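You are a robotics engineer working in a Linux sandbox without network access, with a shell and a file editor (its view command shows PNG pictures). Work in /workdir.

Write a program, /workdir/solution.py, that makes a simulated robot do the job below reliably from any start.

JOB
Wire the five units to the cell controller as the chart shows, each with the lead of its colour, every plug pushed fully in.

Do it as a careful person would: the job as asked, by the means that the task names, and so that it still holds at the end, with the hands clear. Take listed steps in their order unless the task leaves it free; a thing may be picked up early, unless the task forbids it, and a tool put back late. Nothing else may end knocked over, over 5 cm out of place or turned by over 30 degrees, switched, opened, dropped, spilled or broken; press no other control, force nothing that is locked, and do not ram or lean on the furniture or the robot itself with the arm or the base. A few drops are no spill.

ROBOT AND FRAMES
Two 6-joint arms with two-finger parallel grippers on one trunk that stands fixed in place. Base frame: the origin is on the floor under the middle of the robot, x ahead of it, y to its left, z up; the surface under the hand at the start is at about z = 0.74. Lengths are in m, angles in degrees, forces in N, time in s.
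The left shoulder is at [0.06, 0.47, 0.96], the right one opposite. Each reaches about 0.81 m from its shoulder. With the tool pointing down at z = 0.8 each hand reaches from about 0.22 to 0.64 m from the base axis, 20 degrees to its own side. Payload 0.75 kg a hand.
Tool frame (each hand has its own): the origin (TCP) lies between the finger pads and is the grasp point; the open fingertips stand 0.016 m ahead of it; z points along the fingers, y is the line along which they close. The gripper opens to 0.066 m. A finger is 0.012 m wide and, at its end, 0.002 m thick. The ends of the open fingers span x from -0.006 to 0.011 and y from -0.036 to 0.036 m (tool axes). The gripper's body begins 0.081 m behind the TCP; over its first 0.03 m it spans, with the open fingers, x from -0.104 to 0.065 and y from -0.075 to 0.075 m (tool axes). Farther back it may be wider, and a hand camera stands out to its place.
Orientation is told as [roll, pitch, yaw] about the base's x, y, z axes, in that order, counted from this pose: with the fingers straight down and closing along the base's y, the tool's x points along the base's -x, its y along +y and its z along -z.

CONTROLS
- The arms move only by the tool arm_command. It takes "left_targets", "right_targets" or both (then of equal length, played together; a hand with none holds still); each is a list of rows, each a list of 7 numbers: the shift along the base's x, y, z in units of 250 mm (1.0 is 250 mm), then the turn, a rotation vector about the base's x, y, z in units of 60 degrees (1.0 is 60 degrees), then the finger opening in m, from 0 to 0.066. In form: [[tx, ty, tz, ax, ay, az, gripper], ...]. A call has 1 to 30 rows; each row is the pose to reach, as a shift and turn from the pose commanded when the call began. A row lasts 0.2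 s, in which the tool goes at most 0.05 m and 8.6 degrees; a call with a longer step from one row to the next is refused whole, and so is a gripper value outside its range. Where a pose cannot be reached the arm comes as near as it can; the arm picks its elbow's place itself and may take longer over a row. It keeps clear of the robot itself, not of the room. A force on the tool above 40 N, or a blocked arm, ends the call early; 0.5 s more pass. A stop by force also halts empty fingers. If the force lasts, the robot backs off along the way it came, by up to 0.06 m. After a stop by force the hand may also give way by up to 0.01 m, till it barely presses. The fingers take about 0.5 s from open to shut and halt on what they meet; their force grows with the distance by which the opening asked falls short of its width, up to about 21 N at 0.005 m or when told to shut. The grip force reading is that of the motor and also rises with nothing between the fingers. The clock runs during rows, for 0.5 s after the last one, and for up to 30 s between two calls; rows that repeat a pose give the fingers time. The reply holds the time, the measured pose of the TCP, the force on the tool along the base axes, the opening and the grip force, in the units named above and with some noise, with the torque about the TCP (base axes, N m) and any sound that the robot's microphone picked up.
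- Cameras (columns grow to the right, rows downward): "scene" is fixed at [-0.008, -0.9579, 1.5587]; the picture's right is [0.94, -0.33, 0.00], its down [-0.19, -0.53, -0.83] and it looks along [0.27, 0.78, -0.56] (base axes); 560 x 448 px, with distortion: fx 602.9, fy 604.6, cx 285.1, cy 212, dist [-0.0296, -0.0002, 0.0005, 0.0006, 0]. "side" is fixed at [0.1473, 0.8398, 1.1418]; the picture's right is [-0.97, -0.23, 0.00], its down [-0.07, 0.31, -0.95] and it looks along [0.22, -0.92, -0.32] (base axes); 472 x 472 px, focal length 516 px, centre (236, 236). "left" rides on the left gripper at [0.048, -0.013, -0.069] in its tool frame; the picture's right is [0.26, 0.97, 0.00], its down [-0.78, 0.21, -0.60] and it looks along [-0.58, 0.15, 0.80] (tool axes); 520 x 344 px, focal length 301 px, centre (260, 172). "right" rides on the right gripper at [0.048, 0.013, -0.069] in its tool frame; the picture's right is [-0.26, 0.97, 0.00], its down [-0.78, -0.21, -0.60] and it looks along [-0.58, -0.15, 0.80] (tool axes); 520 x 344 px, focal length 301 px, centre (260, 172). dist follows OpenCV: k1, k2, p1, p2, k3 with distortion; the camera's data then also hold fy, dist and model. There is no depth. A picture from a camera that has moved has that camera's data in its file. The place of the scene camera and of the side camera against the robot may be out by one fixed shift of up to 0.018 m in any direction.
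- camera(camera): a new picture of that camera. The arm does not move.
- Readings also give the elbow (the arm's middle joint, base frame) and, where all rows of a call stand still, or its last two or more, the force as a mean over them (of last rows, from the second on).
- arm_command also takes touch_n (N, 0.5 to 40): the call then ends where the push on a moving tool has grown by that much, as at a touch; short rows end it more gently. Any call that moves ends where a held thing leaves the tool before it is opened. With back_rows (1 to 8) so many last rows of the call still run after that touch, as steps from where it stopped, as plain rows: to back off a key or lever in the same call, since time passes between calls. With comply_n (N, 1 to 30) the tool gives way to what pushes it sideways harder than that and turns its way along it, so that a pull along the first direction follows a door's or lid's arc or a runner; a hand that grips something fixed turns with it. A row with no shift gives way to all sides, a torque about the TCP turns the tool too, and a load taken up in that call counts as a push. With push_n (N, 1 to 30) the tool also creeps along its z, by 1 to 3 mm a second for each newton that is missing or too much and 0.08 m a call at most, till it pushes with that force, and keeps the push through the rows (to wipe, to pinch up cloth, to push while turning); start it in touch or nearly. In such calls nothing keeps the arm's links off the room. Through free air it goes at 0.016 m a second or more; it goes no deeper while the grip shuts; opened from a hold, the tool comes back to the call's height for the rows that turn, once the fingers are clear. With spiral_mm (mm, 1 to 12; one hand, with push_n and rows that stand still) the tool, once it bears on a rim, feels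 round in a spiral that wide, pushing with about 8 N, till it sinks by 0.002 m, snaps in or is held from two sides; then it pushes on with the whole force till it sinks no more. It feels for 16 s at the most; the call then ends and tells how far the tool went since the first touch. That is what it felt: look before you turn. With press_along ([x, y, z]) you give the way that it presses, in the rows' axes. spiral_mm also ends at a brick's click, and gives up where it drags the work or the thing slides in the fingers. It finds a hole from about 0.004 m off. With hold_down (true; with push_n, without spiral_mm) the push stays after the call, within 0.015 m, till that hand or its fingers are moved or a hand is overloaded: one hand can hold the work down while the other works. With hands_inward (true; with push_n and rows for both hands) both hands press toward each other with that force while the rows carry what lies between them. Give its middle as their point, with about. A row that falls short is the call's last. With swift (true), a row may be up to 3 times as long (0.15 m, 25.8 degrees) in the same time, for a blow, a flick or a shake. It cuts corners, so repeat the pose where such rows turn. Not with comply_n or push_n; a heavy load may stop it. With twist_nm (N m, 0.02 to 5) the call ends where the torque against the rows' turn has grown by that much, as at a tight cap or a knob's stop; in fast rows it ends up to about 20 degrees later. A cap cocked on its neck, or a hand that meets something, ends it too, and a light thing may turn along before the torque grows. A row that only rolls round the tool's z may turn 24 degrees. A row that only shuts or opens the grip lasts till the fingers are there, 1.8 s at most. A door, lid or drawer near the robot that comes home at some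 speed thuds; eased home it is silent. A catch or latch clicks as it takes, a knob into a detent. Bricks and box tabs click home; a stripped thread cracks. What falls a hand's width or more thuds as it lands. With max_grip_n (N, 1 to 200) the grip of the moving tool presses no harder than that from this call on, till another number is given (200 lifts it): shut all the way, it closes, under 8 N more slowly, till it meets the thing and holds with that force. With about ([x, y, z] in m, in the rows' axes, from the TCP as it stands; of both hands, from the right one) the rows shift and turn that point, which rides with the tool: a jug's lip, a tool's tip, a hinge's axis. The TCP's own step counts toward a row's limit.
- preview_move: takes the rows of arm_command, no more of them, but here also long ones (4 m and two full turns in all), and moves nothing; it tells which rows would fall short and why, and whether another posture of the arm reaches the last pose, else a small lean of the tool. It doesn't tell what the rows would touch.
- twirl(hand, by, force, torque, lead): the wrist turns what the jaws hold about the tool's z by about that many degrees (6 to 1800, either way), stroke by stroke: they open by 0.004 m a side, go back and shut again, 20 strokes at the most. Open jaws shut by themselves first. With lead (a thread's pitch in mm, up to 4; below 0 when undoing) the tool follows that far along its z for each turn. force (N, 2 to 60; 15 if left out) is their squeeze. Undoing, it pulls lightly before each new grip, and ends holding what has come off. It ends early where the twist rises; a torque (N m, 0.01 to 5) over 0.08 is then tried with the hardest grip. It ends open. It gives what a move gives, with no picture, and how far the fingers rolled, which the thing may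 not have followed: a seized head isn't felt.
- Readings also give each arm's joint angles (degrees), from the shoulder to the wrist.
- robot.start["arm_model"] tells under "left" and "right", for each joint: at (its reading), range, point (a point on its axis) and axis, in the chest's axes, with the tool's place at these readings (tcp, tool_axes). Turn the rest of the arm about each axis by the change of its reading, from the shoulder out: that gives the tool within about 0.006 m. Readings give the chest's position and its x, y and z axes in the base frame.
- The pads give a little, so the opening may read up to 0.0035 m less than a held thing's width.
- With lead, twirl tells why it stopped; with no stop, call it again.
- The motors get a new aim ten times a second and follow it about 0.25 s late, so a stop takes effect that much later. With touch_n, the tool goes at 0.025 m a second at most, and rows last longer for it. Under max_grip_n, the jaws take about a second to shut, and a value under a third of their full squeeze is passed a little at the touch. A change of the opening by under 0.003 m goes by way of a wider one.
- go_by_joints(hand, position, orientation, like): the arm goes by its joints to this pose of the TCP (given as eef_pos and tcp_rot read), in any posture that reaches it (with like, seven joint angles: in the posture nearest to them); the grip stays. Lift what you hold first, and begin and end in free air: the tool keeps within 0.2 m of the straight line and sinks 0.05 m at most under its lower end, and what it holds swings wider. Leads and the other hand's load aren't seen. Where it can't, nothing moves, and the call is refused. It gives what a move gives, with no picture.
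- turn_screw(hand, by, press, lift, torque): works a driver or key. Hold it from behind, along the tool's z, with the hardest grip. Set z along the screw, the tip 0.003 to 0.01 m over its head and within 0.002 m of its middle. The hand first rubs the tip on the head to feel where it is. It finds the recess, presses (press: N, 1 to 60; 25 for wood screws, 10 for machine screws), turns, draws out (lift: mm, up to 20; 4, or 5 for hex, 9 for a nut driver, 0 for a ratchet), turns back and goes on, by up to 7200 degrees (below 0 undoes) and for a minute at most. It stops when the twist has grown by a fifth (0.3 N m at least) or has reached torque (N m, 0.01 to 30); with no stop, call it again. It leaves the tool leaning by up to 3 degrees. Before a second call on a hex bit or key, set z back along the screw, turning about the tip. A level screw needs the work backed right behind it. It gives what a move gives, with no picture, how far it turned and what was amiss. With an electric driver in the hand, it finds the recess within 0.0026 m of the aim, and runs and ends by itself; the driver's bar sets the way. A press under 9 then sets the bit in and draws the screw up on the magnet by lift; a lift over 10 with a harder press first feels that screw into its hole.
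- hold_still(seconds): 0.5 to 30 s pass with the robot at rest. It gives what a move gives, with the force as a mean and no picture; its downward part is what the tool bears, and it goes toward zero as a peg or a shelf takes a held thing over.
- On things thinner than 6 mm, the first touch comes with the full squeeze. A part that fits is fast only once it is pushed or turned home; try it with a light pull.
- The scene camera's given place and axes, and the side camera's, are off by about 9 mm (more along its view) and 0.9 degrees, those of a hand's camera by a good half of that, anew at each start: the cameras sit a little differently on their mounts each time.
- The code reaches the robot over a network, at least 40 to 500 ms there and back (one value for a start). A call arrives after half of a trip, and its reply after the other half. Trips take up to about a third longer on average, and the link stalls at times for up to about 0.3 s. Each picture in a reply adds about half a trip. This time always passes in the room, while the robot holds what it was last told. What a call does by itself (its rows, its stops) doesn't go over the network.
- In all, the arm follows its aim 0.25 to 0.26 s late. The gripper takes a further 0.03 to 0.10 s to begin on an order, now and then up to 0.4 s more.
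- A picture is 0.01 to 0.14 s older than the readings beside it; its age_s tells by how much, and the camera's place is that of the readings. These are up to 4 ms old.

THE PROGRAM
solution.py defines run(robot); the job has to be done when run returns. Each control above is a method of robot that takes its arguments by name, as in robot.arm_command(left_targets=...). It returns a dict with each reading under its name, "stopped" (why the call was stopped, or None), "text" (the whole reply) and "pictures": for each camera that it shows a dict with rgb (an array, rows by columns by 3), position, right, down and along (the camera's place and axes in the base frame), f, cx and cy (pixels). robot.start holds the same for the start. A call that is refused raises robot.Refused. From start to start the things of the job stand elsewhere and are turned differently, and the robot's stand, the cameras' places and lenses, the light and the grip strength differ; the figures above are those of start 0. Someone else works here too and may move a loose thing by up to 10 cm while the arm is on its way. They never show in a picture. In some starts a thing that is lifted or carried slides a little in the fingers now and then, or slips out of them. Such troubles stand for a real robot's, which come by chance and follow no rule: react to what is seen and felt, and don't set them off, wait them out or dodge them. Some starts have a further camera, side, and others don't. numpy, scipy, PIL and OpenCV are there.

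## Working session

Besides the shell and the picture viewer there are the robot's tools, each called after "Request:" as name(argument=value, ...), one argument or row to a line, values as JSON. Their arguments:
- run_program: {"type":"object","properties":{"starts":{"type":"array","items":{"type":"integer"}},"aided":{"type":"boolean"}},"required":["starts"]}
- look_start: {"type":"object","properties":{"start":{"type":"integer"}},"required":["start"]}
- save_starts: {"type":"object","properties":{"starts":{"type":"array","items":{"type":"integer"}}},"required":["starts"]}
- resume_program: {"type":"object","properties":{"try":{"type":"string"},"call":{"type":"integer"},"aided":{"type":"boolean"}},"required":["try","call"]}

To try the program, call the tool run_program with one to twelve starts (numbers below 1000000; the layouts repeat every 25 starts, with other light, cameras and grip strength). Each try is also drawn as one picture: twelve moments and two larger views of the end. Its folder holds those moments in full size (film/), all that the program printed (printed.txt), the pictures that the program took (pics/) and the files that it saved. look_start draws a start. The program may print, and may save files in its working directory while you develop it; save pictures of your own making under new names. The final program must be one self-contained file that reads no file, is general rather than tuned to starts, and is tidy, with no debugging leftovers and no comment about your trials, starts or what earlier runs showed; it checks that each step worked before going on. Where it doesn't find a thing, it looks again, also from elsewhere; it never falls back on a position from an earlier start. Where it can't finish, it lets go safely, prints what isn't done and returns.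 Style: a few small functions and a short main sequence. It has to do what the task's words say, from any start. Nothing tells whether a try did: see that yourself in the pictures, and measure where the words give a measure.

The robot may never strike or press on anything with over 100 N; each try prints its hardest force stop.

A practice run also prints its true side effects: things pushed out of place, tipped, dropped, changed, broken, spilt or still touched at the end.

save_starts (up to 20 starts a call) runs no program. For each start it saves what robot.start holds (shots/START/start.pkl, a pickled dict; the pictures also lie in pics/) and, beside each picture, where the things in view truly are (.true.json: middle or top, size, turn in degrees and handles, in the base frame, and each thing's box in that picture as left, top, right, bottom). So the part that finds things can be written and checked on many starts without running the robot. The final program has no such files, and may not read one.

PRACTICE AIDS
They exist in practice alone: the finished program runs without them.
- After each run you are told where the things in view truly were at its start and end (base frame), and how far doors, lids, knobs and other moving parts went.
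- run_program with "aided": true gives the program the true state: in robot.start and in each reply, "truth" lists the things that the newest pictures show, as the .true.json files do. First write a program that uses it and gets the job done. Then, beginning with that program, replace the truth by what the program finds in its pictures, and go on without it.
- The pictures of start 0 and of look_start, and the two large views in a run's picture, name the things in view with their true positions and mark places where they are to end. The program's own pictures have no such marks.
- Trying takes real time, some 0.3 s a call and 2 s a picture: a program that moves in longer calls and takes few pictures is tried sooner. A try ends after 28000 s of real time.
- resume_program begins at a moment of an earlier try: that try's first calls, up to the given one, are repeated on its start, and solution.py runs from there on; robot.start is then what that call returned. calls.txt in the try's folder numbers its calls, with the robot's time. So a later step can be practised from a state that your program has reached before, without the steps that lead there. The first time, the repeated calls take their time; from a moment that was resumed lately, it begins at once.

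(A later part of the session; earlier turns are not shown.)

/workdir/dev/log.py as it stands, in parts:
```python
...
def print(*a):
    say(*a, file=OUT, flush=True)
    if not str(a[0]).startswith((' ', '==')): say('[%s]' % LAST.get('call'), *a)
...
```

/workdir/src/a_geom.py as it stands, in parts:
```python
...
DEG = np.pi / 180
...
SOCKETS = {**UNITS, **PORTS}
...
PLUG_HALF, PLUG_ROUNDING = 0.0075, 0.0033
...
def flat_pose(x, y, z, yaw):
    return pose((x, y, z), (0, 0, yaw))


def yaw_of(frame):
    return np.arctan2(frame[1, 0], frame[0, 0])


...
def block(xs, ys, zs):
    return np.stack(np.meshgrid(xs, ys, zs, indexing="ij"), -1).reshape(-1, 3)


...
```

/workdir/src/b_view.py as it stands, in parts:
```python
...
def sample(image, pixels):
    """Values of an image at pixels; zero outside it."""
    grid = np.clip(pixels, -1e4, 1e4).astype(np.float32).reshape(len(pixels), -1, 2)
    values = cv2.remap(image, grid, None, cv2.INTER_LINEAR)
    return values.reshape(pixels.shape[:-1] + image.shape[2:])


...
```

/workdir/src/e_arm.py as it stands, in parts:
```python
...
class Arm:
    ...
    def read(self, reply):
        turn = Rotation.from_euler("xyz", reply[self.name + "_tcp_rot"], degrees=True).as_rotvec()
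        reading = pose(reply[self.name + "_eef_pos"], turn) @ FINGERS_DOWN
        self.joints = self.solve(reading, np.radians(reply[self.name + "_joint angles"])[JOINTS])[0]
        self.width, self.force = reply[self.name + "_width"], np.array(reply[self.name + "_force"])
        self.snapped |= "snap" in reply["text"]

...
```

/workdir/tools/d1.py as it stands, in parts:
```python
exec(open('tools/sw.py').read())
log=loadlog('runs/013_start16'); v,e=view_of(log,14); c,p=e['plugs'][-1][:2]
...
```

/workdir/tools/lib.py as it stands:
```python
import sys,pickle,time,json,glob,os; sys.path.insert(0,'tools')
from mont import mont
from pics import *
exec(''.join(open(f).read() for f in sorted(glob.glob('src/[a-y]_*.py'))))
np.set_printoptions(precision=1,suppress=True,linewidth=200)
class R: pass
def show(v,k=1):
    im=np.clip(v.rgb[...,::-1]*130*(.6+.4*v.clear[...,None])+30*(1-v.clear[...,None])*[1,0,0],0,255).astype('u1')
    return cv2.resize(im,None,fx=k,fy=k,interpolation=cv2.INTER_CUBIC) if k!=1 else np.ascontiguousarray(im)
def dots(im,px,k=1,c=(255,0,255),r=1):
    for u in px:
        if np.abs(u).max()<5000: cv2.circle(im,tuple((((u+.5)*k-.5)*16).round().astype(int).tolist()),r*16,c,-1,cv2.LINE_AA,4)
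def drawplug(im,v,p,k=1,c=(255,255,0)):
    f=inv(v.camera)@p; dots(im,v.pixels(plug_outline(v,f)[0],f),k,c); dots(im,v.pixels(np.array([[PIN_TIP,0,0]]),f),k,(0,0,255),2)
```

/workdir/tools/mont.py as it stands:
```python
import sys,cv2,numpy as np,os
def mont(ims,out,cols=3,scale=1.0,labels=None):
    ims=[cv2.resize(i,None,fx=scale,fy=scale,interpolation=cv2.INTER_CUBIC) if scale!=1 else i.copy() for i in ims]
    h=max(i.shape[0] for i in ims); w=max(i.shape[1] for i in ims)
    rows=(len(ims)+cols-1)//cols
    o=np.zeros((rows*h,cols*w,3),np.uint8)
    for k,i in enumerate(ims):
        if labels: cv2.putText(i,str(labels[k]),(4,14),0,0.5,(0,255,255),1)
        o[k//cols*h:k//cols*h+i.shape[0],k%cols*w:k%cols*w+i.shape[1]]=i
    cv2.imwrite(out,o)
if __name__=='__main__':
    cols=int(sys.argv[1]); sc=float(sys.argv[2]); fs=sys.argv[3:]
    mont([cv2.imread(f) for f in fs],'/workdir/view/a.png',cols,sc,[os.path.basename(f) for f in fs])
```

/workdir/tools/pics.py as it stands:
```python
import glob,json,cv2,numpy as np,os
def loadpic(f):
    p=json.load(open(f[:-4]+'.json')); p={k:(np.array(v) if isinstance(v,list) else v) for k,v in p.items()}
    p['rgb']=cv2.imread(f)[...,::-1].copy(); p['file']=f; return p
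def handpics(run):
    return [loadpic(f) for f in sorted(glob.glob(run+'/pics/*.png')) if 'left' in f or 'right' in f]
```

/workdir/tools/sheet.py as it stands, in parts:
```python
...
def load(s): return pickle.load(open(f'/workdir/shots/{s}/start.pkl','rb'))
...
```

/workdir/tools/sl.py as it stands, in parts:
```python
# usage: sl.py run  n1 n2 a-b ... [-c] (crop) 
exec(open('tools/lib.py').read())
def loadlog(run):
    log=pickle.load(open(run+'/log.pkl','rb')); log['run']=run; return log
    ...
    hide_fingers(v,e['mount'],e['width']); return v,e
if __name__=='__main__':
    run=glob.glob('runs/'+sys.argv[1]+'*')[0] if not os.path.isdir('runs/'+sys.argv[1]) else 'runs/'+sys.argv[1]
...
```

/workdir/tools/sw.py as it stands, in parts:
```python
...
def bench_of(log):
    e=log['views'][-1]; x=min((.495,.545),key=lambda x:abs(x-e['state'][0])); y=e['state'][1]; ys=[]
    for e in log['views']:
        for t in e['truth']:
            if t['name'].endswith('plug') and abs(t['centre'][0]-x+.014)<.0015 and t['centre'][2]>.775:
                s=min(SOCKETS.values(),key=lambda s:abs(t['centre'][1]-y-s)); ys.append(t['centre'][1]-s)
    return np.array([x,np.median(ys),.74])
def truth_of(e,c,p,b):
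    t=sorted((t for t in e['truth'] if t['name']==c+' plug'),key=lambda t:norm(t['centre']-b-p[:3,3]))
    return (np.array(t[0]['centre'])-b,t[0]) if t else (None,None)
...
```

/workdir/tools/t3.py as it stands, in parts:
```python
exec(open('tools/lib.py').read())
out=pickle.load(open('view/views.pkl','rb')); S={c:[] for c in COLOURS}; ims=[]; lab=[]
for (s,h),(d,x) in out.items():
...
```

```bash
cd /workdir && grep -B3 -m2 "not where" runs/014_start0/log.txt | cut -c1-190; grep -B3 -m1 "not where" runs/014_start5/log.txt | cut -c1-190;  awk '/== put_aside/{print; f=1} f&&/ look/{print; f=0}' runs/014_start0/log.txt runs/014_start5/log.txt | cut -c1-100; grep -B2 -m1 "stands out" runs/014_start5/log.txt | cut -c1-190; grep -B2 "stands out" runs/014_start20/log.txt | cut -c1-190 | head -8
```

```text
     move r   [-4.  -4.5 -9.1 -1.4 -0.4  1. ] q [ 62. -23.  73. 109.] F [-2.  -3.7  3.8]
 look 87 r call 292 seen 2 corr [-0.3 -0.1 -0.1 -0.2 -0.   0. ] w 32.1
   lying blue [-164.8  -31.2    7.6    0.1    0.   -30.1] tip [-144.   -43.2    7.6] 0.40 d [ 2.5 -0.   0.2  0.1  0.1 -0.2] [0.327, 0.003, 0.751] -121.0 90
the blue plug is not where it was
--
     move r   [ 1.2 -6.3 -1.2 -2.8 -1.   2.2] q [ 53. -23.  81. 110.] F [1.  2.2 4.4]
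 look 130 r call 445 seen 0 corr [-0.5  0.2  0.   0.1  0.  -0.1] w 32.0
   lying blue [-168.1  -26.8    7.5   -0.4    0.   -35.2] tip [-148.5  -40.7    7.6] 0.34 d [ 2.  -1.6  0.1 -0.4 -0.1 -0.1] [0.327, 0.002, 0.751] -123.0 90
the blue plug is not where it was
     move l   [-5.3  7.2 -5.7  1.3 -0.1 -2.2] q [101. -30.  41.  79.] F [-3.7 10.3  4.7]
 look 86 l call 280 seen 0 corr [ 0.2 -0.   0.9 -0.1  0.1  0. ] w 31.8
   lying yellow [-220.8  104.2    7.5   -0.1    0.1  -25.6] tip [-199.1   93.9    7.4] 0.41 d [  6.9   2.1   0.   -0.1   0.1 -13.7] [0.317, 0.038, 0.751] -102.0 88
the yellow plug is not where it was
== put_aside t=128 call 69 ('green', [-54.0, -250.0, 10.0]) LAMP
 look 23 r call 71 seen 3 corr [ 0.4  0.1  0.3 -0.   0.1  0. ] w 66.1
== put_aside t=448 call 272 ('blue', [-31.0, 258.0, 35.0]) DOOR
 look 82 l call 274 seen 1 corr [-0.4 -0.6  0.5 -0.2 -0.   0.1] w 65.9
== put_aside t=496 call 294 ('yellow', [-25.0, -97.0, -5.0]) STOP
 look 89 r call 296 seen 2 corr [-0.2 -0.8  0.3  0.3 -0.1 -0. ] w 66.1
== put_aside t=419 call 259 ('yellow', [-36.0, -98.0, -3.0]) STOP
 look 81 r call 261 seen 1 corr [-0.7 -0.2  0.3  0.2 -0.  -0. ] w 66.1
== put_aside t=704 call 411 ('blue', [-130.0, 285.0, 9.0]) DOOR
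 look 135 l call 413 seen 1 corr [-0.4 -0.1  0.3  0.1 -0.   0. ] w 65.5
 look 54 l call 176 seen 0 corr [ 0.  -0.4  0.1 -0.  -0.1 -0.1] w 25.9
   seated blue [-14.9  74.7  41.9 -30.6   1.   -1.7] tip [ 9.1 73.9 41.7] 0.93 d [-0.9 -0.4 -0.  -0.6  1.4 -1.3] [0.531, 0.006, 0.782] -91.0 90
the plug in IN 1 stands out
 look 149 r call 474 seen 0 corr [-0.2  0.4  0.2  0.1 -0.1  0. ] w 25.8
   seated yellow [-16.4  23.8  41.4  19.1   1.8   0.7] tip [ 7.5 24.2 40.7] 0.97 d [-2.4 -1.2  0.2 -0.9  1.9  0.3] [0.531, 0.005, 0.782] -91.0 90
the plug in IN 2 stands out
--
 look 161 r call 515 seen 0 corr [-0.6  0.2  0.1 -0.  -0.5  0. ] w 25.7
   seated yellow [-17.2  24.5  41.5  18.2   1.6  -0.2] tip [ 6.7 24.5 40.8] 0.97 d [-3.2 -0.6 -0.  -1.8  1.6 -0.5] [0.53, 0.006, 0.781] -91.0 92
the plug in IN 2 stands out
--
```

```bash
cd /workdir && python tools/sl.py 014_start0 82 85 86 87 && cp view/a.png view/b1.png && python tools/sl.py 014_start5 81 84 85 86 135 138 && cp view/a.png view/b2.png && python tools/sl.py 014_start20 149 161 && python - <<'E'
import cv2,numpy as np
a,b,c=[cv2.imread(f'/workdir/view/{n}.png') for n in ('b1','b2','a')]
a[344:,520:]=c
cv2.imwrite('/workdir/view/a.png',np.vstack([a,b]))
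E
```

```text
(no output)
```

View /workdir/view/a.png

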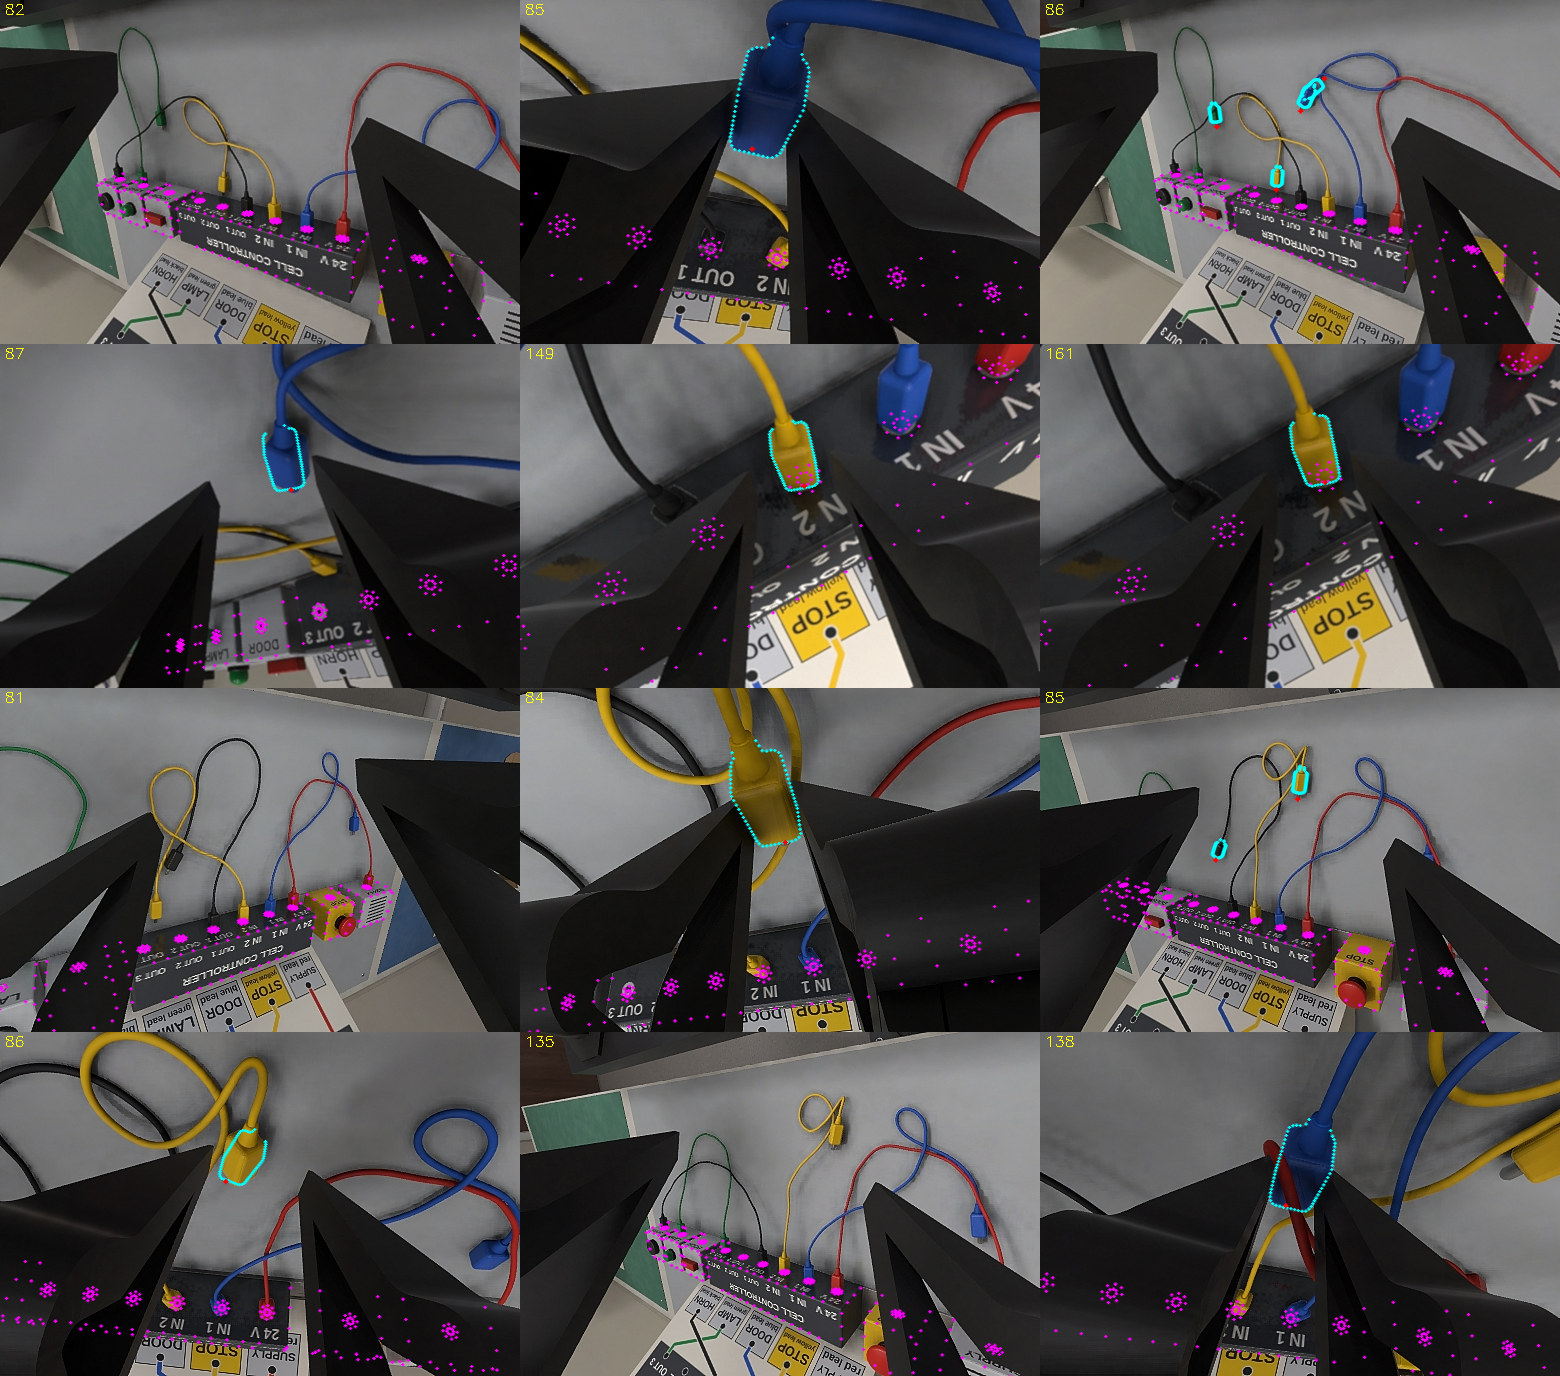

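```bash
cd /workdir && cat > tools/err.py <<'E'
exec(open('tools/sw.py').read())
for run in sorted(glob.glob('runs/'+sys.argv[1]+'*')):
    log=loadlog(run); b=bench_of(log); o=[]
    for e in log['views']:
        for c,p,f,kind,g in e['plugs']:
            if kind!='seated': continue
            t,_=truth_of(e,c,p,b)
            if t is None: continue
            s=min(SOCKETS,key=lambda s:abs(SOCKETS[s]-p[1,3]))
            o.append('%d%s %s:%.0f%+.1f'%(e['n'],e['arm'][0],s.replace(' ',''),t[0]*1000+24,(p[0,3]-t[0])*1000))
    print(run,' '.join(o))
E
python tools/err.py 014; awk '/plug_in t=549/{f=1} f{print}' runs/014_start0/log.txt | cut -c1-170 | sed -n 12,46p
```

```text
runs/014_start0 12l 24V:9+0.3 21r OUT1:10+1.4 37r LAMP:9+0.5 45r HORN:10+1.5 55r IN2:9-0.2 56r IN2:9+0.4 64l IN1:9-1.0 65l IN1:9-0.5 66l IN1:9-0.6 67l IN1:9-0.4 72l IN1:10-0.1 80l SUPPLY:9+0.5 102r OUT3:7-0.9 103r OUT3:7+0.7 106r OUT3:7+0.2 107r OUT3:7+0.4 108r OUT3:7+0.5 109r OUT3:7+0.5 113r OUT3:8-0.0 122l STOP:9-0.0 123l STOP:9-0.0 128l STOP:10-0.4
runs/014_start16 17l 24V:10+0.1 25r LAMP:9+0.8 34l OUT1:9+1.7 42r OUT3:9+0.6 51l SUPPLY:10+0.2 59r IN2:9+0.2 60r IN2:9+0.4 69l IN1:10-0.3 82l STOP:9+0.2 83l STOP:9+0.2 88l STOP:10+0.8 96r HORN:9-0.7 97r HORN:9+0.4 112r DOOR:9+0.1 113l SUPPLY:9+3.4 114l STOP:-107+117.9 115l 24V:9+2.1 116l IN1:10+0.7 117r IN2:-107+117.0 118l OUT1:9+1.0 119r OUT3:9+0.8 120r DOOR:9-0.7 125r DOOR:10+0.2 126r LAMP:9+0.6 127r HORN:9+1.8 138r IN2:9+1.1 155l STOP:8-0.1 156l SUPPLY:9+3.1 157l STOP:8+0.1 158l STOP:9+0.6 159l 24V:9+1.9 160l IN1:10+0.9 161r IN2:9+1.0 162l OUT1:9+1.0 163r OUT3:9+1.2 164r DOOR:10+0.1 165r LAMP:9+0.7 166r HORN:9+1.8
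runs/014_start20 12l 24V:10-0.3 21r LAMP:9+1.4 29l OUT1:10+1.0 37r IN2:9+1.5 47l IN1:9+0.5 59l SUPPLY:9+1.3 67r HORN:10+0.9 81r OUT3:9+0.3 99r DOOR:10-0.1 142l STOP:7+0.2 143l SUPPLY:9+2.5 144l STOP:7+0.1 145l STOP:9+0.6 146l 24V:10+0.0 147l IN1:9+0.9 148r IN2:9-2.0 149r IN2:10-2.4 150l OUT1:10+1.7 151r OUT3:9-0.2 156r OUT3:10+0.2 157r DOOR:10+1.3 158r LAMP:9+2.4 159r HORN:10+1.7 160r IN2:9-3.4 161r IN2:9-2.2 162r IN2:9-2.2 164r IN2:9-2.3 165r IN2:9-2.4 166r IN2:10-2.6 167r IN2:10-2.6 168r IN2:10-2.8 169r IN2:10-2.6 170r IN2:10-2.8 171r IN2:10-2.5 172r IN2:10-3.0 173r IN2:10-2.7 174r IN2:10-2.8 175r IN2:10-2.5 176r IN2:10-3.1 177r IN2:10-2.7 178r IN2:10-3.1 179r IN2:10-2.5 180r IN2:10-2.5 181r IN2:10-2.7 182r IN2:10-2.7
runs/014_start5 14r OUT1:10+0.5 22l 24V:10-0.2 31l SUPPLY:10+1.0 39r IN2:9+0.1 40r IN2:9+0.3 48l IN1:10-1.3 49l IN1:10-1.4 54l IN1:10-0.9 55l IN1:10-0.9 60l IN1:10-1.1 61l IN1:10-0.9 66l IN1:10-0.9 67l IN1:10-0.8 72l IN1:10-0.9 73l IN1:10-0.8 78l IN1:10-0.8 79l IN1:10-0.5 100r OUT3:10-0.0 109r LAMP:10+0.9 117r HORN:10-0.5
   held green [ -30.5 -124.4   40.7   -0.7    0.9   -0.2] tip [  -6.5 -124.5   40.4] 0.78 d [-0.3  0.   0.4 -0.6  0.9 -0.3] [0.463, -0.094, 0.781] -89.0 92
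     move r  None [ 0.3 -0.2 -1.6 -0.1  0.3  0.3] q [ 79. -17.  44.  57.] F [ 7.6  6.6 -4.8]
     move r  None [-0.8  0.8 -2.9 -0.4  0.3  0.1] q [ 81. -18.  44.  59.] F [13.8 14.6 -6.6]
     move r  None [-0.6 -0.1  0.7  0.6  0.4  0.2] q [ 85. -18.  42.  60.] F [12.3 13.8 -6.1]
== enter t=563 call 331 right OUT 3 0 (0, 0.0012)
     move r  None [-2.1 -0.7  1.4  0.1  0.1  0.1] q [ 83. -18.  43.  60.] F [-12.5 -12.8   2.6]
 look 99 r call 333 seen 0 corr [ 0.1  0.1  0.1 -0.  -0.   0. ] w 13.9
   held green [ -43.6 -125.4   47.4   -0.9    1.2   -0. ] tip [ -19.6 -125.4   46.9] 0.77 d [ 0.1 -0.   0.  -1.   1.2 -0.2] [0.45, -0.095, 0.787] -89.0 93
     move r  None [-1.2  0.6  0.8  0.1  0.1  0. ] q [ 83. -19.  41.  60.] F [ -8.9 -10.2   4. ]
     move r  None [-0.7 -0.8 -0.7  0.1  0.1  0. ] q [ 82. -19.  41.  59.] F [-12.9 -13.5   2.6]
 look 100 r call 336 seen 0 corr [-0.2 -0.1 -0.1  0.1 -0.   0.1] w 13.9
   held green [ -31.1 -125.4   42.9    0.1    0.6    0. ] tip [  -7.1 -125.4   42.6] 0.82 d [-0.3  0.1  0.2 -0.2  0.6 -0. ] [0.463, -0.095, 0.783] -89.0 94
     move r  None [ 0.   0.1 -0.7 -0.2  0.   0.3] q [ 81. -20.  41.  59.] F [-10.6 -12.4   2.9]
     move r  3 [-1.  -0.8 -2.4 -0.2 -0.1 -0.2] q [ 80. -20.  42.  59.] F [-19.6 -16.2   2.3]
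 look 101 r call 339 seen 1 corr [-0.4  0.2  0.3  0.2 -0.1  0. ] w 13.9
   held green [ -20.8 -125.3   41.4    0.5    0.4   -0. ] tip [   3.2 -125.3   41.2] 0.85 d [-0.4  0.1  0.4  0.3  0.6  0.2] [0.474, -0.095, 0.781] -89.0 93
== push_home t=572 call 339 right OUT 3 0
     move r  6 [-2.2 -0.5 -0.8  0.1  0.1  0.2] q [ 80. -20.  42.  59.] F [-22.6 -16.9   4.5]
     move r  9 [-2.4 -0.  -0.7 -0.3  0.2 -0.1] q [ 79. -20.  43.  59.] F [-28.2 -18.8   5.1]
STOP stopped in row 3 (right hand): the force on the tool passed its limit at 40 N (the readings are from after the stop); the commanded pose is now the measured one
     move r STOPPED 12 [-3.  -0.3 -0.6 -0.2  0.4 -0.3] q [ 78. -20.  43.  59.] F [-2.1 -1.6  3.1]
STOP stopped in row 2 (right hand): the force on the tool passed its limit at 47 N (the readings are from after the stop); the commanded pose is now the measured one
     move r STOPPED 0 [ 1.5  0.7 -4.3  1.1 -2.3 -1.5] q [ 80. -23.  40.  64.] F [-3.1 -1.1  4.1]
     grip 0.026 w 24.8
     move r   [  0.2   7.9 -37.5   2.   -2.7   0.9] q [ 87. -29.  34.  73.] F [11.8 12.8 -7.6]
 look 102 r call 346 seen 0 corr [-0. -0.  0. -0.  0. -0.] w 26.2
   seated green [ -17.9 -124.5   42.     1.5   -0.7   -0.7] tip [   6.1 -124.8   42.3] 0.91 d [-3.9  0.5  0.3  1.5 -0.7 -0.7] [0.478, -0.095, 0.781] -91.0 92
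== make_sure t=583 call 346 OUT 3
     move r   [-0.6  2.   4.7  0.6 -0.3  0.2] q [ 76. -13.  52.  54.] F [-11.6 -12.9   2.8]
 look 103 r call 348 seen 2 corr [-0.1 -0.2 -0.1 -0.  -0.1 -0. ] w 26.1
   seated green [ -16.3 -125.2   41.5   -0.     2.5   -0.6] tip [   7.7 -125.5   40.4] 0.87 d [-2.3 -0.2 -0.2 -0.   2.5 -0.6] [0.478, -0.095, 0.782] -90.0 90
     move r   [ 0.3 -0.4 -0.1  0.   0.1 -0. ] q [ 73. -13.  51.  53.] F [-12.4 -12.4   3.2]
     move r   [ 0.8 -0.2  1.3  0.2 -0.2 -0.1] q [ 73. -13.  50.  53.] F [3.3 2.6 4.6]
     grip 0.0 w 14.1
== push_home t=591 call 351 right OUT 3 0
```

```bash
cd /workdir && for s in 16 20; do echo "--- $s"; grep -E "^== (plug_in|set_down|make_sure|push_home)|SOUND|^[a-z]|seated" runs/014_start$s/log.txt | awk '/^== push_home/{printf " push"; next} /^==/{printf "\n%s %s %s %s %s %s", $2,$3,$6,$7,$8,$9; next} /SOUND/{printf " <%s %s %s>",$2,$3,$4; next} /seated/{match($0,/tip \[ *-?[0-9.]+/); printf " [%s|%s]", substr($0,RSTART+5,RLENGTH-5), $(NF-4); next} {printf " !%s",$0}' | cut -c1-170 | head -42; done
```

```text
--- 16

plug_in t=84 left 24 V 24 push <heard snap > [ 10.1|[0.531,]
plug_in t=127 right LAMP 17 0 push <heard snap > [   9.8|[0.53,]
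plug_in t=171 left OUT 1 30 push <heard snap > [ 10.7|[0.53,]
plug_in t=218 right OUT 3 17 push <heard snap > [   9.6|[0.53,]
plug_in t=261 left SUPPLY 24 0 push <heard snap > [ 10.2|[0.531,]
plug_in t=307 right IN 2 30 push <heard snap > [ 9.2|[0.53,]
make_sure t=328 IN 2   [ 9.4|[0.53,]
plug_in t=353 left IN 1 17 push <heard snap > [ 9.7|[0.531,]
set_down t=407 right yellow [-210. 40.
plug_in t=438 left STOP 24 0 push <heard snap > [  9.2|[0.53,]
make_sure t=461 STOP    [  9.2|[0.53,] push [ 10.8|[0.531,]
plug_in t=507 right HORN 24 -10 <pop, pop > push <heard snap > [   8.3|[0.53,]
make_sure t=529 HORN    [   9.4|[0.53,]
set_down t=559 left blue [-210. 20.
plug_in t=589 right DOOR 24 0 push <heard snap > [   9.1|[0.53,]
make_sure t=623 SUPPLY    [ 12.3|[0.53,]
make_sure t=630 STOP    [ 10.9|[0.414,]
make_sure t=632 24 V   [ 11.1|[0.53,]
make_sure t=636 IN 1   [10.6|[0.531,]
make_sure t=639 IN 2   [10.|[0.414,]
make_sure t=647 OUT 1   [ 10.|[0.53,]
make_sure t=655 OUT 3   [   9.8|[0.53,]
make_sure t=662 DOOR    [   8.3|[0.53,] push [  10.2|[0.531,]
make_sure t=686 LAMP    [   9.6|[0.53,]
make_sure t=689 HORN    [  10.8|[0.53,] !the yellow plug is not where it was
plug_in t=725 right IN 2 30 push <heard snap > [10.1|[0.53,]
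set_down t=771 right yellow [-210. 20.
plug_in t=803 left STOP 10 0 push [  7.9|[0.529,]
make_sure t=834 SUPPLY    [ 12.1|[0.53,]
make_sure t=837 STOP    [  8.1|[0.529,] push <heard snap > [  9.6|[0.53,]
make_sure t=854 24 V   [ 10.9|[0.53,]
make_sure t=858 IN 1   [10.9|[0.531,]
make_sure t=861 IN 2   [10.|[0.53,]
make_sure t=869 OUT 1   [ 10.|[0.53,]
make_sure t=877 OUT 3   [  10.2|[0.53,]
make_sure t=884 DOOR    [  10.1|[0.531,]
make_sure t=887 LAMP    [   9.6|[0.53,]
make_sure t=890 HORN    [  10.8|[0.53,]
--- 20

plug_in t=53 left 24 V 24 push <heard snap > [  9.7|[0.531,]
plug_in t=98 right LAMP 24 0 push <heard snap > [  10.3|[0.53,]
plug_in t=145 left OUT 1 30 push <heard snap > [ 11.|[0.531,]
plug_in t=190 right IN 2 30 push <heard snap > [10.5|[0.53,]
plug_in t=235 left IN 1 17 push <heard snap > [ 9.5|[0.53,]
plug_in t=288 left SUPPLY 30 10 push <heard snap > [ 10.3|[0.53,]
plug_in t=352 right HORN 24 -10 push <heard snap > [  10.9|[0.531,]
set_down t=401 right yellow [-210. 20.
plug_in t=431 right OUT 3 24 push <heard snap > [   9.3|[0.53,] !the yellow plug is not where it was !the yellow plug is not where it was
set_down t=510 left blue [-230. 60.
plug_in t=540 right DOOR 24 0 push <heard snap > [   9.9|[0.531,] !the yellow plug is not where it was !the yellow plug is not where it was !the yellow plug is not where 
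plug_in t=732 left STOP 17 0 push [  7.2|[0.528,]
make_sure t=764 SUPPLY    [ 11.5|[0.53,]
make_sure t=767 STOP    [  7.1|[0.528,] push <heard snap > [  9.6|[0.53,]
make_sure t=784 24 V   [ 10.|[0.531,]
make_sure t=788 IN 1   [ 9.9|[0.53,]
make_sure t=791 IN 2   [ 7.|[0.53,] push [ 7.5|[0.531,] !the plug in IN 2 stands out
make_sure t=812 OUT 1   [ 11.7|[0.531,]
make_sure t=820 OUT 3   [   8.8|[0.53,] push [  10.2|[0.531,]
make_sure t=850 DOOR    [  11.3|[0.531,]
make_sure t=853 LAMP    [  11.4|[0.53,]
make_sure t=855 HORN    [  11.7|[0.531,]
make_sure t=858 IN 2   [ 5.6|[0.53,] push [ 6.7|[0.53,] !the plug in IN 2 stands out
make_sure t=874 IN 2   [ 6.8|[0.53,] push [ 6.7|[0.53,] !the plug in IN 2 stands out
make_sure t=893 IN 2   [ 6.6|[0.53,] push [ 7.4|[0.531,] !the plug in IN 2 stands out
make_sure t=907 IN 2   [ 7.4|[0.531,] push [ 7.2|[0.531,] !the plug in IN 2 stands out
make_sure t=924 IN 2   [ 7.3|[0.531,] push [ 7.2|[0.531,] !the plug in IN 2 stands out
make_sure t=939 IN 2   [ 7.5|[0.531,] push [ 7.|[0.531,] !the plug in IN 2 stands out
make_sure t=954 IN 2   [ 7.3|[0.531,] push [ 7.2|[0.531,] !the plug in IN 2 stands out
make_sure t=969 IN 2   [ 7.5|[0.531,] push [ 6.9|[0.531,] !the plug in IN 2 stands out
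make_sure t=985 IN 2   [ 7.3|[0.531,] push [ 6.9|[0.531,] !the plug in IN 2 stands out
make_sure t=1002 IN 2   [ 7.5|[0.531,] push [ 7.5|[0.531,] !the plug in IN 2 stands out
make_sure t=1018 IN 2   [ 7.3|[0.531,] push [ 7.3|[0.531,] !the plug in IN 2 stands out
```

```bash
cd /workdir && for s in 0 5 16 20; do echo "--- $s"; awk '/^== pick/{p=$3" "$6" "$7" "$8" "$9" "$10; l=""} /lying/{l=$(NF-2)" "$(NF)} /grip 0.0 /{if(p){w=$NF; if (w>14.4||w<13.5|| l !~ /0.747/) print p, "truth z",l,"w",w}}' runs/014_start$s/log.txt; done
python - <<'E'
import json,numpy as np,glob
rows=[]
for s in range(25):
    T={}
    for f in glob.glob(f'/workdir/shots/{s}/pics/*.true.json'):
        for q in json.load(open(f))['things']:
            T[(q['name'],tuple(np.round(q['centre'],3)))]=q
    rows.append(T)
print(sorted({k[0] for T in rows for k in T}))
q=[v for k,v in rows[0].items() if 'lead' in k[0]][0]; print(q)
E
cat tools/tr.py; python -c "import mujoco" 2>&1 | tail -1
```

```text
--- 0
t=651 left ('yellow', [-223.0, -24.0, 97.0]) truth z 0.748] 90 w 13.8
t=651 left ('yellow', [-223.0, -24.0, 97.0]) truth z 0.748] 90 w 14.1
--- 5
--- 16
t=424 left ('yellow', [-205.0, 38.0, 40.0]) truth z 0.75] 90 w 14.0
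t=424 left ('yellow', [-205.0, 38.0, 40.0]) truth z 0.75] 90 w 13.6
t=576 right ('blue', [-222.0, 8.0, -38.0]) truth z 0.75] 102 w 13.9
t=576 right ('blue', [-222.0, 8.0, -38.0]) truth z 0.75] 102 w 13.9
t=789 left ('yellow', [-205.0, 30.0, 61.0]) truth z 0.748] 90 w 14.1
t=789 left ('yellow', [-205.0, 30.0, 61.0]) truth z 0.748] 90 w 13.8
--- 20
t=526 right ('blue', [-230.0, 59.0, 19.0]) truth z 0.749] 83 w 13.7
t=720 left ('yellow', [-197.0, 28.0, 39.0]) truth z 0.75] 90 w 14.2
t=720 left ('yellow', [-197.0, 28.0, 39.0]) truth z 0.75] 90 w 13.8
t=720 left ('yellow', [-197.0, 28.0, 39.0]) truth z 0.75] 90 w 14.0
t=720 left ('yellow', [-197.0, 28.0, 39.0]) truth z 0.75] 90 w 14.1
t=720 left ('yellow', [-197.0, 28.0, 39.0]) truth z 0.75] 90 w 13.9
t=720 left ('yellow', [-197.0, 28.0, 39.0]) truth z 0.75] 90 w 13.7
t=720 left ('yellow', [-197.0, 28.0, 39.0]) truth z 0.75] 90 w 13.7
t=720 left ('yellow', [-197.0, 28.0, 39.0]) truth z 0.75] 90 w 13.8
t=720 left ('yellow', [-197.0, 28.0, 39.0]) truth z 0.75] 90 w 14.0
t=720 left ('yellow', [-197.0, 28.0, 39.0]) truth z 0.75] 90 w 13.8
t=720 left ('yellow', [-197.0, 28.0, 39.0]) truth z 0.75] 90 w 14.1
t=720 left ('yellow', [-197.0, 28.0, 39.0]) truth z 0.75] 90 w 14.0
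t=720 left ('yellow', [-197.0, 28.0, 39.0]) truth z 0.75] 90 w 14.0
t=720 left ('yellow', [-197.0, 28.0, 39.0]) truth z 0.75] 90 w 13.7
t=720 left ('yellow', [-197.0, 28.0, 39.0]) truth z 0.75] 90 w 14.1
['black lead', 'black plug', 'blue lead', 'blue plug', 'green lead', 'green plug', 'red lead', 'red plug', 'wiring chart', 'yellow lead', 'yellow plug']
{'name': 'blue lead', 'centre': [0.335, 0.336, 0.743], 'corners': [[0.263, 0.3, 0.742], [0.443, 0.295, 0.747], [0.446, 0.365, 0.747], [0.263, 0.378, 0.742]], 'top_z': 0.747, 'box': [303, 4, 422, 152]}
import json,glob
for s in range(25):
    T={}
    for f in glob.glob(f'shots/{s}/pics/*.true.json'):
        for t in json.load(open(f))['things']:
            T[(t['name'],tuple(t['centre']))]=t
    o=[]
    for (n,c),t in T.items():
        if 'plug' in n: o.append(f"{n[:3]}({c[0]*1000:.0f},{c[1]*1000:.0f},{t['yaw']+90:.0f}{'' if t['tilt']==90 and c[2]<0.749 else '!%s %s'%(t['tilt'],c[2])})")
        elif 'lead' not in n: o.append(f"{n}{c}{t['yaw']}")
    print(s,' '.join(o))
```

```bash
cd /workdir && cat > tools/lay.py <<'E'
exec(open('tools/lib.py').read())
out=pickle.load(open('view/views.pkl','rb')); LAY={}
for s in range(25):
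    xs=[x for (k,h),(d,x) in out.items() if k==s and len(d['seen'])>=3]
    if not xs: xs=[x for (k,h),(d,x) in out.items() if k==s]
    x=np.mean(xs,0); b=np.array([min((.495,.545),key=lambda v:abs(v-x[0])),x[1]])
    T={}
    for f in glob.glob(f'shots/{s}/pics/*.true.json'):
        for t in json.load(open(f))['things']: T[(t['name'],tuple(t['centre']))]=t
    LAY[s]=(b,[(n.split()[0],flat_pose(*(c[:2]-b),PLUG_HALF,(t['yaw']+90)*DEG)) for (n,c),t in T.items() if 'plug' in n])
    if __name__=='__main__':
        print(s,(b*1000).round().astype(int),' '.join('%s%d,%d,%d'%(c[:3] if k%2==0 else '',p[0,3]*1000,p[1,3]*1000,yaw_of(p)/DEG) for k,(c,p) in enumerate(sorted(LAY[s][1],key=lambda a:(['blue','red','black','yellow','green'].index(a[0]),-a[1][1,3])))))
pickle.dump(LAY,open('view/lay.pkl','wb'))
E
python tools/lay.py
```

```text
0 [495  31] blu-26,332,-3 -30,262,-3 red-97,174,20 -74,108,20 bla-48,28,7 -40,-40,2 yel-25,-98,-12 -40,-166,-12 gre-53,-251,11 -39,-320,11
1 [495  31] blu-103,377,12 -88,308,12 red-83,176,19 -67,108,16 bla-88,12,-14 -110,-53,-20 yel-27,-59,-25 -63,-119,-28 gre-36,-217,-23 -64,-282,-23
2 [545 -26] blu-167,317,25 -138,252,24 red-99,200,11 -139,126,21 bla-61,54,-1 -68,-12,-14 yel-89,-141,-6 -97,-210,-6 gre-123,-294,14 -106,-362,14
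3 [545 -78] blu-116,352,14 -99,285,12 red-77,193,-29 -113,132,-29 bla-46,30,19 -24,-35,19 yel-139,7,1 -138,-62,1 gre-123,-262,37 -81,-319,37
4 [545 -15] blu-102,286,26 -68,225,28 red-55,166,-12 -71,97,-12 bla-90,-15,-7 -98,-85,-7 yel-90,-125,10 -78,-194,11 gre-40,-269,-24 -69,-333,-23
5 [545 -78] blu-98,354,-29 -133,294,-29 red-78,148,-2 -80,78,-3 bla-70,-2,-29 -107,-62,-31 yel-37,-90,-4 -54,-160,-4 gre-22,-246,-21 -49,-311,-23
6 [545  80] blu-109,323,-14 -127,255,-14 red-84,165,31 -49,107,25 bla-38,22,-8 -45,-47,-6 yel-118,-6,5 -109,-75,3 gre-26,-157,-11 -39,-225,-11
7 [545 -26] blu-119,327,-3 -122,257,-3 red-133,187,2 -133,117,1 bla-60,32,-24 -87,-31,-25 yel-89,-153,2 -87,-223,2 gre-163,-273,23 -136,-338,23
8 [545  43] blu-98,307,-23 -125,242,-23 red-114,188,-2 -116,118,-2 bla-28,64,-29 -63,3,-29 yel-56,-52,20 -32,-117,19 gre-49,-227,-6 -57,-297,-6
9 [495  82] blu-97,330,25 -69,266,24 red-72,148,-21 -97,83,-22 bla-113,7,24 -86,-57,25 yel-75,-103,-14 -104,-169,-8 gre-75,-258,-19 -97,-324,-19
10 [545 -25] blu-190,332,39 -144,267,48 red-56,191,1 -56,121,1 bla-45,33,-11 -59,-35,-11 yel-33,-156,-23 -60,-220,-23 gre-125,-206,-4 -130,-275,-4
11 [ 545 -123] blu-109,322,-24 -138,258,-24 red-30,259,-11 -43,190,-11 bla-84,48,4 -79,-21,4 yel-30,-127,-11 -44,-195,-11 gre-109,-227,6 -101,-297,6
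12 [495  27] blu-21,394,-14 -37,326,-14 red-77,149,18 -54,83,18 bla-47,21,12 -33,-45,9 yel-53,-144,-17 -77,-209,-20 gre-68,-313,-25 -98,-376,-25
13 [545  26] blu-85,314,25 -54,250,25 red-97,177,-19 -122,112,-21 bla-69,-7,28 -36,-69,28 yel-126,-106,-25 -156,-169,-25 gre-108,-274,32 -71,-334,32
14 [545 -63] blu-112,342,29 -78,281,29 red-178,136,29 -144,75,29 bla-122,-3,29 -88,-64,29 yel-54,-132,5 -49,-202,5 gre-66,-302,5 -60,-372,5
15 [ 495 -118] blu-27,318,-2 -29,248,-2 red-57,211,2 -56,141,-1 bla-52,103,-12 -69,35,-14 yel-38,-89,-4 -44,-158,-9 gre-68,-213,-31 -101,-274,-31
16 [545 -10] blu-126,309,-5 -133,239,-5 red-64,179,-6 -76,110,-10 bla-96,36,-18 -125,-26,-25 yel-58,-101,-11 -72,-169,-11 gre-94,-220,-4 -99,-290,-4
17 [545  83] blu-61,375,8 -52,305,5 red-58,212,-28 -93,152,-29 bla-46,26,12 -32,-42,12 yel-90,-89,-17 -118,-152,-25 gre-73,-243,-35 -114,-300,-36
18 [495  24] blu-55,313,20 -29,247,25 red-29,157,-24 -59,93,-24 bla-59,32,26 -26,-30,29 yel-104,-62,14 -86,-129,14 gre-73,-312,21 -47,-378,21
19 [545 -21] blu-76,315,-4 -81,245,-4 red-67,193,1 -66,123,1 bla-85,-11,36 -42,-67,37 yel-71,-135,-37 -115,-189,-41 gre-162,-277,21 -137,-342,21
20 [545 -17] blu-46,312,-17 -69,247,-22 red-23,173,-26 -53,110,-25 bla-85,7,-25 -115,-56,-25 yel-35,-117,-16 -54,-184,-14 gre-52,-240,-33 -90,-299,-33
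21 [545 -36] blu-102,323,29 -69,261,29 red-149,94,1 -138,27,-3 bla-43,48,-9 -55,-20,-8 yel-86,-97,14 -69,-165,14 gre-158,-255,-38 -201,-310,-38
22 [545 -82] blu-176,321,33 -138,262,33 red-47,175,-18 -69,109,-18 bla-45,65,2 -43,-4,2 yel-119,-83,-16 -138,-150,-16 gre-75,-257,37 -33,-313,37
23 [545 -17] blu-130,309,29 -100,247,25 red-130,183,8 -117,114,4 bla-48,146,-6 -59,77,-1 yel-118,-116,3 -114,-186,3 gre-43,-239,-26 -75,-301,-26
24 [545  30] blu-199,299,46 -153,246,38 red-102,180,-25 -132,116,-23 bla-53,8,5 -41,-60,9 yel-98,-110,-29 -134,-170,-29 gre-28,-231,-29 -60,-294,-29
```

```bash
cd /workdir && cat > tools/top.py <<'E'
exec(open('tools/lib.py').read())
out=pickle.load(open('view/views.pkl','rb')); ims=[]; ss=list(map(int,sys.argv[1:]))
P=block(np.arange(.02,-.36,-.0016),np.arange(.42,-.42,-.0016),[.003]); nx=len(np.arange(.02,-.36,-.0016))
for s in ss:
    f=f'shots/{s}/pics/000_scene'; j=json.load(open(f+'.json')); rgb=cv2.imread(f+'.png'); b=pickle.load(open('view/lay.pkl','rb'))[s][0]
    L=(P+np.r_[b,.74]-j['position'])@np.array([j['right'],j['down'],j['along']]).T
    px=L[:,:2]/L[:,2:]*j['f']+[j['cx'],j['cy']]
    ims.append(cv2.convertScaleAbs(sample(rgb,px.reshape(nx,-1,2)),alpha=1.4))
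mont(ims,'view/a.png',3,1,ss)
E
python tools/top.py 1 3 6 11 15 21 23 18 10 24 14 13
```

```text
(no output)
```

View /workdir/view/a.png

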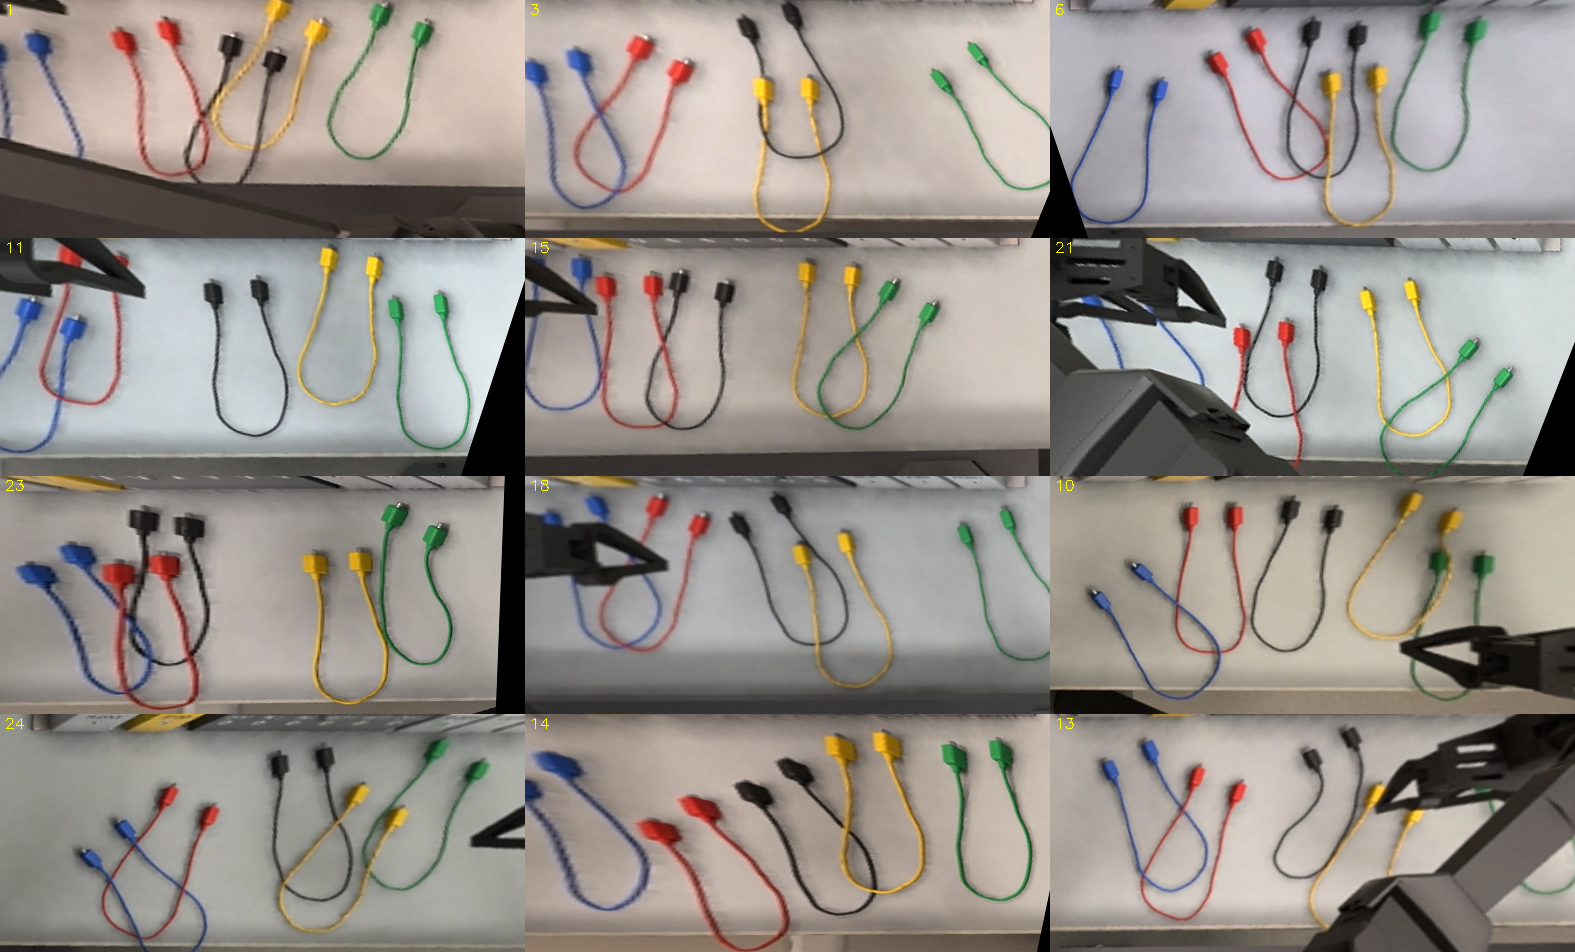

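```bash
cd /workdir && awk '/plug_in t=732/{f=1} f&&/push_home/{g=1} g{print}' runs/014_start20/log.txt | grep -v " look" | cut -c1-165 | head -17; awk '/plug_in t=803/{f=1} f&&/push_home/{g=1} g{print}' runs/014_start16/log.txt | grep -v " look" | cut -c1-165 | head -14; cat runs/014_start*/log.txt | awk '/SOUND heard snap/{f=1;next} f&&/move/{print $3; f=0}' | sort | uniq -c;  cat runs/014_start*/log.txt | grep -E "^== enter" | awk '{print $(NF-1),$NF}' | sort | uniq -c
```

```text
== push_home t=755 call 437 left STOP 0
     move l  6 [-1.3  0.3 -0.5  0.2  0.6  0. ] q [ 76. -13.  50.  39.] F [ 5.3 -8.5 -1.4]
STOP stopped in row 3 (left hand): the force on the tool passed its limit at 40 N (the readings are from after the stop); the commanded pose is now the measured one
     move l STOPPED 9 [-3.2  0.3 -0.4  0.1  0.6  0.4] q [ 76. -13.  50.  39.] F [-5.   2.3  2.4]
     move l  0 [-0.2 -0.2  0.3  0.6  0.1  0.1] q [ 75. -13.  51.  40.] F [-20.3  13.5  -3.6]
     grip 0.026 w 25.8
     move l   [ 5.6 -3.4  4.1  0.1 -0.8 -0.3] q [ 78. -14.  53.  40.] F [13.5 -8.9 -6. ]
   seated yellow [-16.8 215.1  41.2   2.2   2.    0.8] tip [  7.2 215.4  40.4] 0.84 d [-2.8  0.1 -0.5  2.2  2.   0.8] [0.528, 0.195, 0.781] -139.0 94
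== make_sure t=764 call 443 SUPPLY
     move l   [ 1.3 -1.   3.1  0.3 -0.6 -0.5] q [107. -49.  32.  67.] F [-10.1   5.6   4.8]
   seated red [-12.5 319.5  41.6   6.2   0.1   1.4] tip [ 11.5 320.1  41.6] 0.88 d [ 1.5 -0.5  0.  -3.8  0.3  1.3] [0.53, 0.299, 0.782] -87.0 91
== make_sure t=767 call 445 STOP
     move l   [ 1.3  1.5  0.1 -0.1 -0.   0.5] q [ 84. -13.  46.  43.] F [-13.5   7.4   3.2]
   seated yellow [-16.9 215.4  40.9   1.6   2.4   0.3] tip [  7.1 215.5  39.9] 0.83 d [-2.9  0.4 -0.8  1.6  2.4  0.3] [0.528, 0.195, 0.781] -139.0 94
     move l   [-1.7 -1.  -1.3 -0.3 -0.1 -0.1] q [ 82. -13.  44.  42.] F [-12.9   7.5   4.6]
     move l   [ 0.3 -0.8  0.2  0.  -0.1 -0.2] q [ 81. -13.  44.  42.] F [-13.1   8.3   3.7]
     grip 0.0 w 13.8
== push_home t=817 call 480 left STOP 0
     move l  6 [-1.1  0.7 -1.6  0.3  0.7 -0.3] q [ 73. -11.  55.  35.] F [-26.   14.1   3.9]
     move l  9 [-1.5  0.6 -1.6  0.4  0.4 -0.3] q [ 72. -12.  55.  35.] F [-25.7  10.   -3.1]
     move l  12 [-2.3  0.3 -1.7  0.4  0.4  0.3] q [ 72. -12.  55.  36.] F [-36.   13.2   1. ]
   held yellow [-14.6 215.4  39.9   0.7   0.5   0.4] tip [  9.4 215.6  39.7] 0.78 d [ 0.1  0.  -0.1  0.3  0.  -0. ] [0.529, 0.195, 0.781] 89.0 94
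     move l  15 [-2.8  0.3 -2.4  0.6  0.5  0.6] q [ 72. -12.  55.  36.] F [-8.9 -5.7 -7.2]
   held yellow [-14.5 215.2  39.5   1.    0.4   0.7] tip [  9.5 215.5  39.4] 0.78 d [ 0.   0.  -0.   0.4 -0.1  0.1] [0.529, 0.195, 0.781] 89.0 94
     move l  18 [-2.4  0.4 -2.5  0.7  0.3  0.7] q [ 72. -11.  55.  36.] F [ -5.4 -11.8  -4.4]
   held yellow [-14.2 215.1  39.6   0.8   0.5   0.8] tip [  9.8 215.4  39.4] 0.78 d [ 0.1  0.  -0.   0.2  0.2  0.1] [0.529, 0.195, 0.781] 89.0 94
     move l  20 [-2.2  0.3 -2.7  0.7  0.5  0.8] q [ 72. -11.  55.  36.] F [ -6.9 -11.5  -4.9]
   held yellow [-14.2 215.1  39.5   0.9   0.5   1. ] tip [  9.8 215.5  39.3] 0.79 d [ 0.   0.  -0.   0.3  0.   0.1] [0.529, 0.195, 0.781] 89.0 94
     move l  0 [-0.2  1.2  0.4 -0.   0.2  0.4] q [ 72. -11.  55.  36.] F [-11.3   6.7  -0.9]
     grip 0.026 w 26.2
     move l   [ 2.7  1.5 -0.3 -0.   0.  -0.1] q [ 76. -11.  57.  36.] F [14.5 -7.4 -5.5]
     10 12
      1 18
      4 6
     24 9
      1 (0, -0.0012)
     39 (0, 0)
      8 (0, 0.0012)
```

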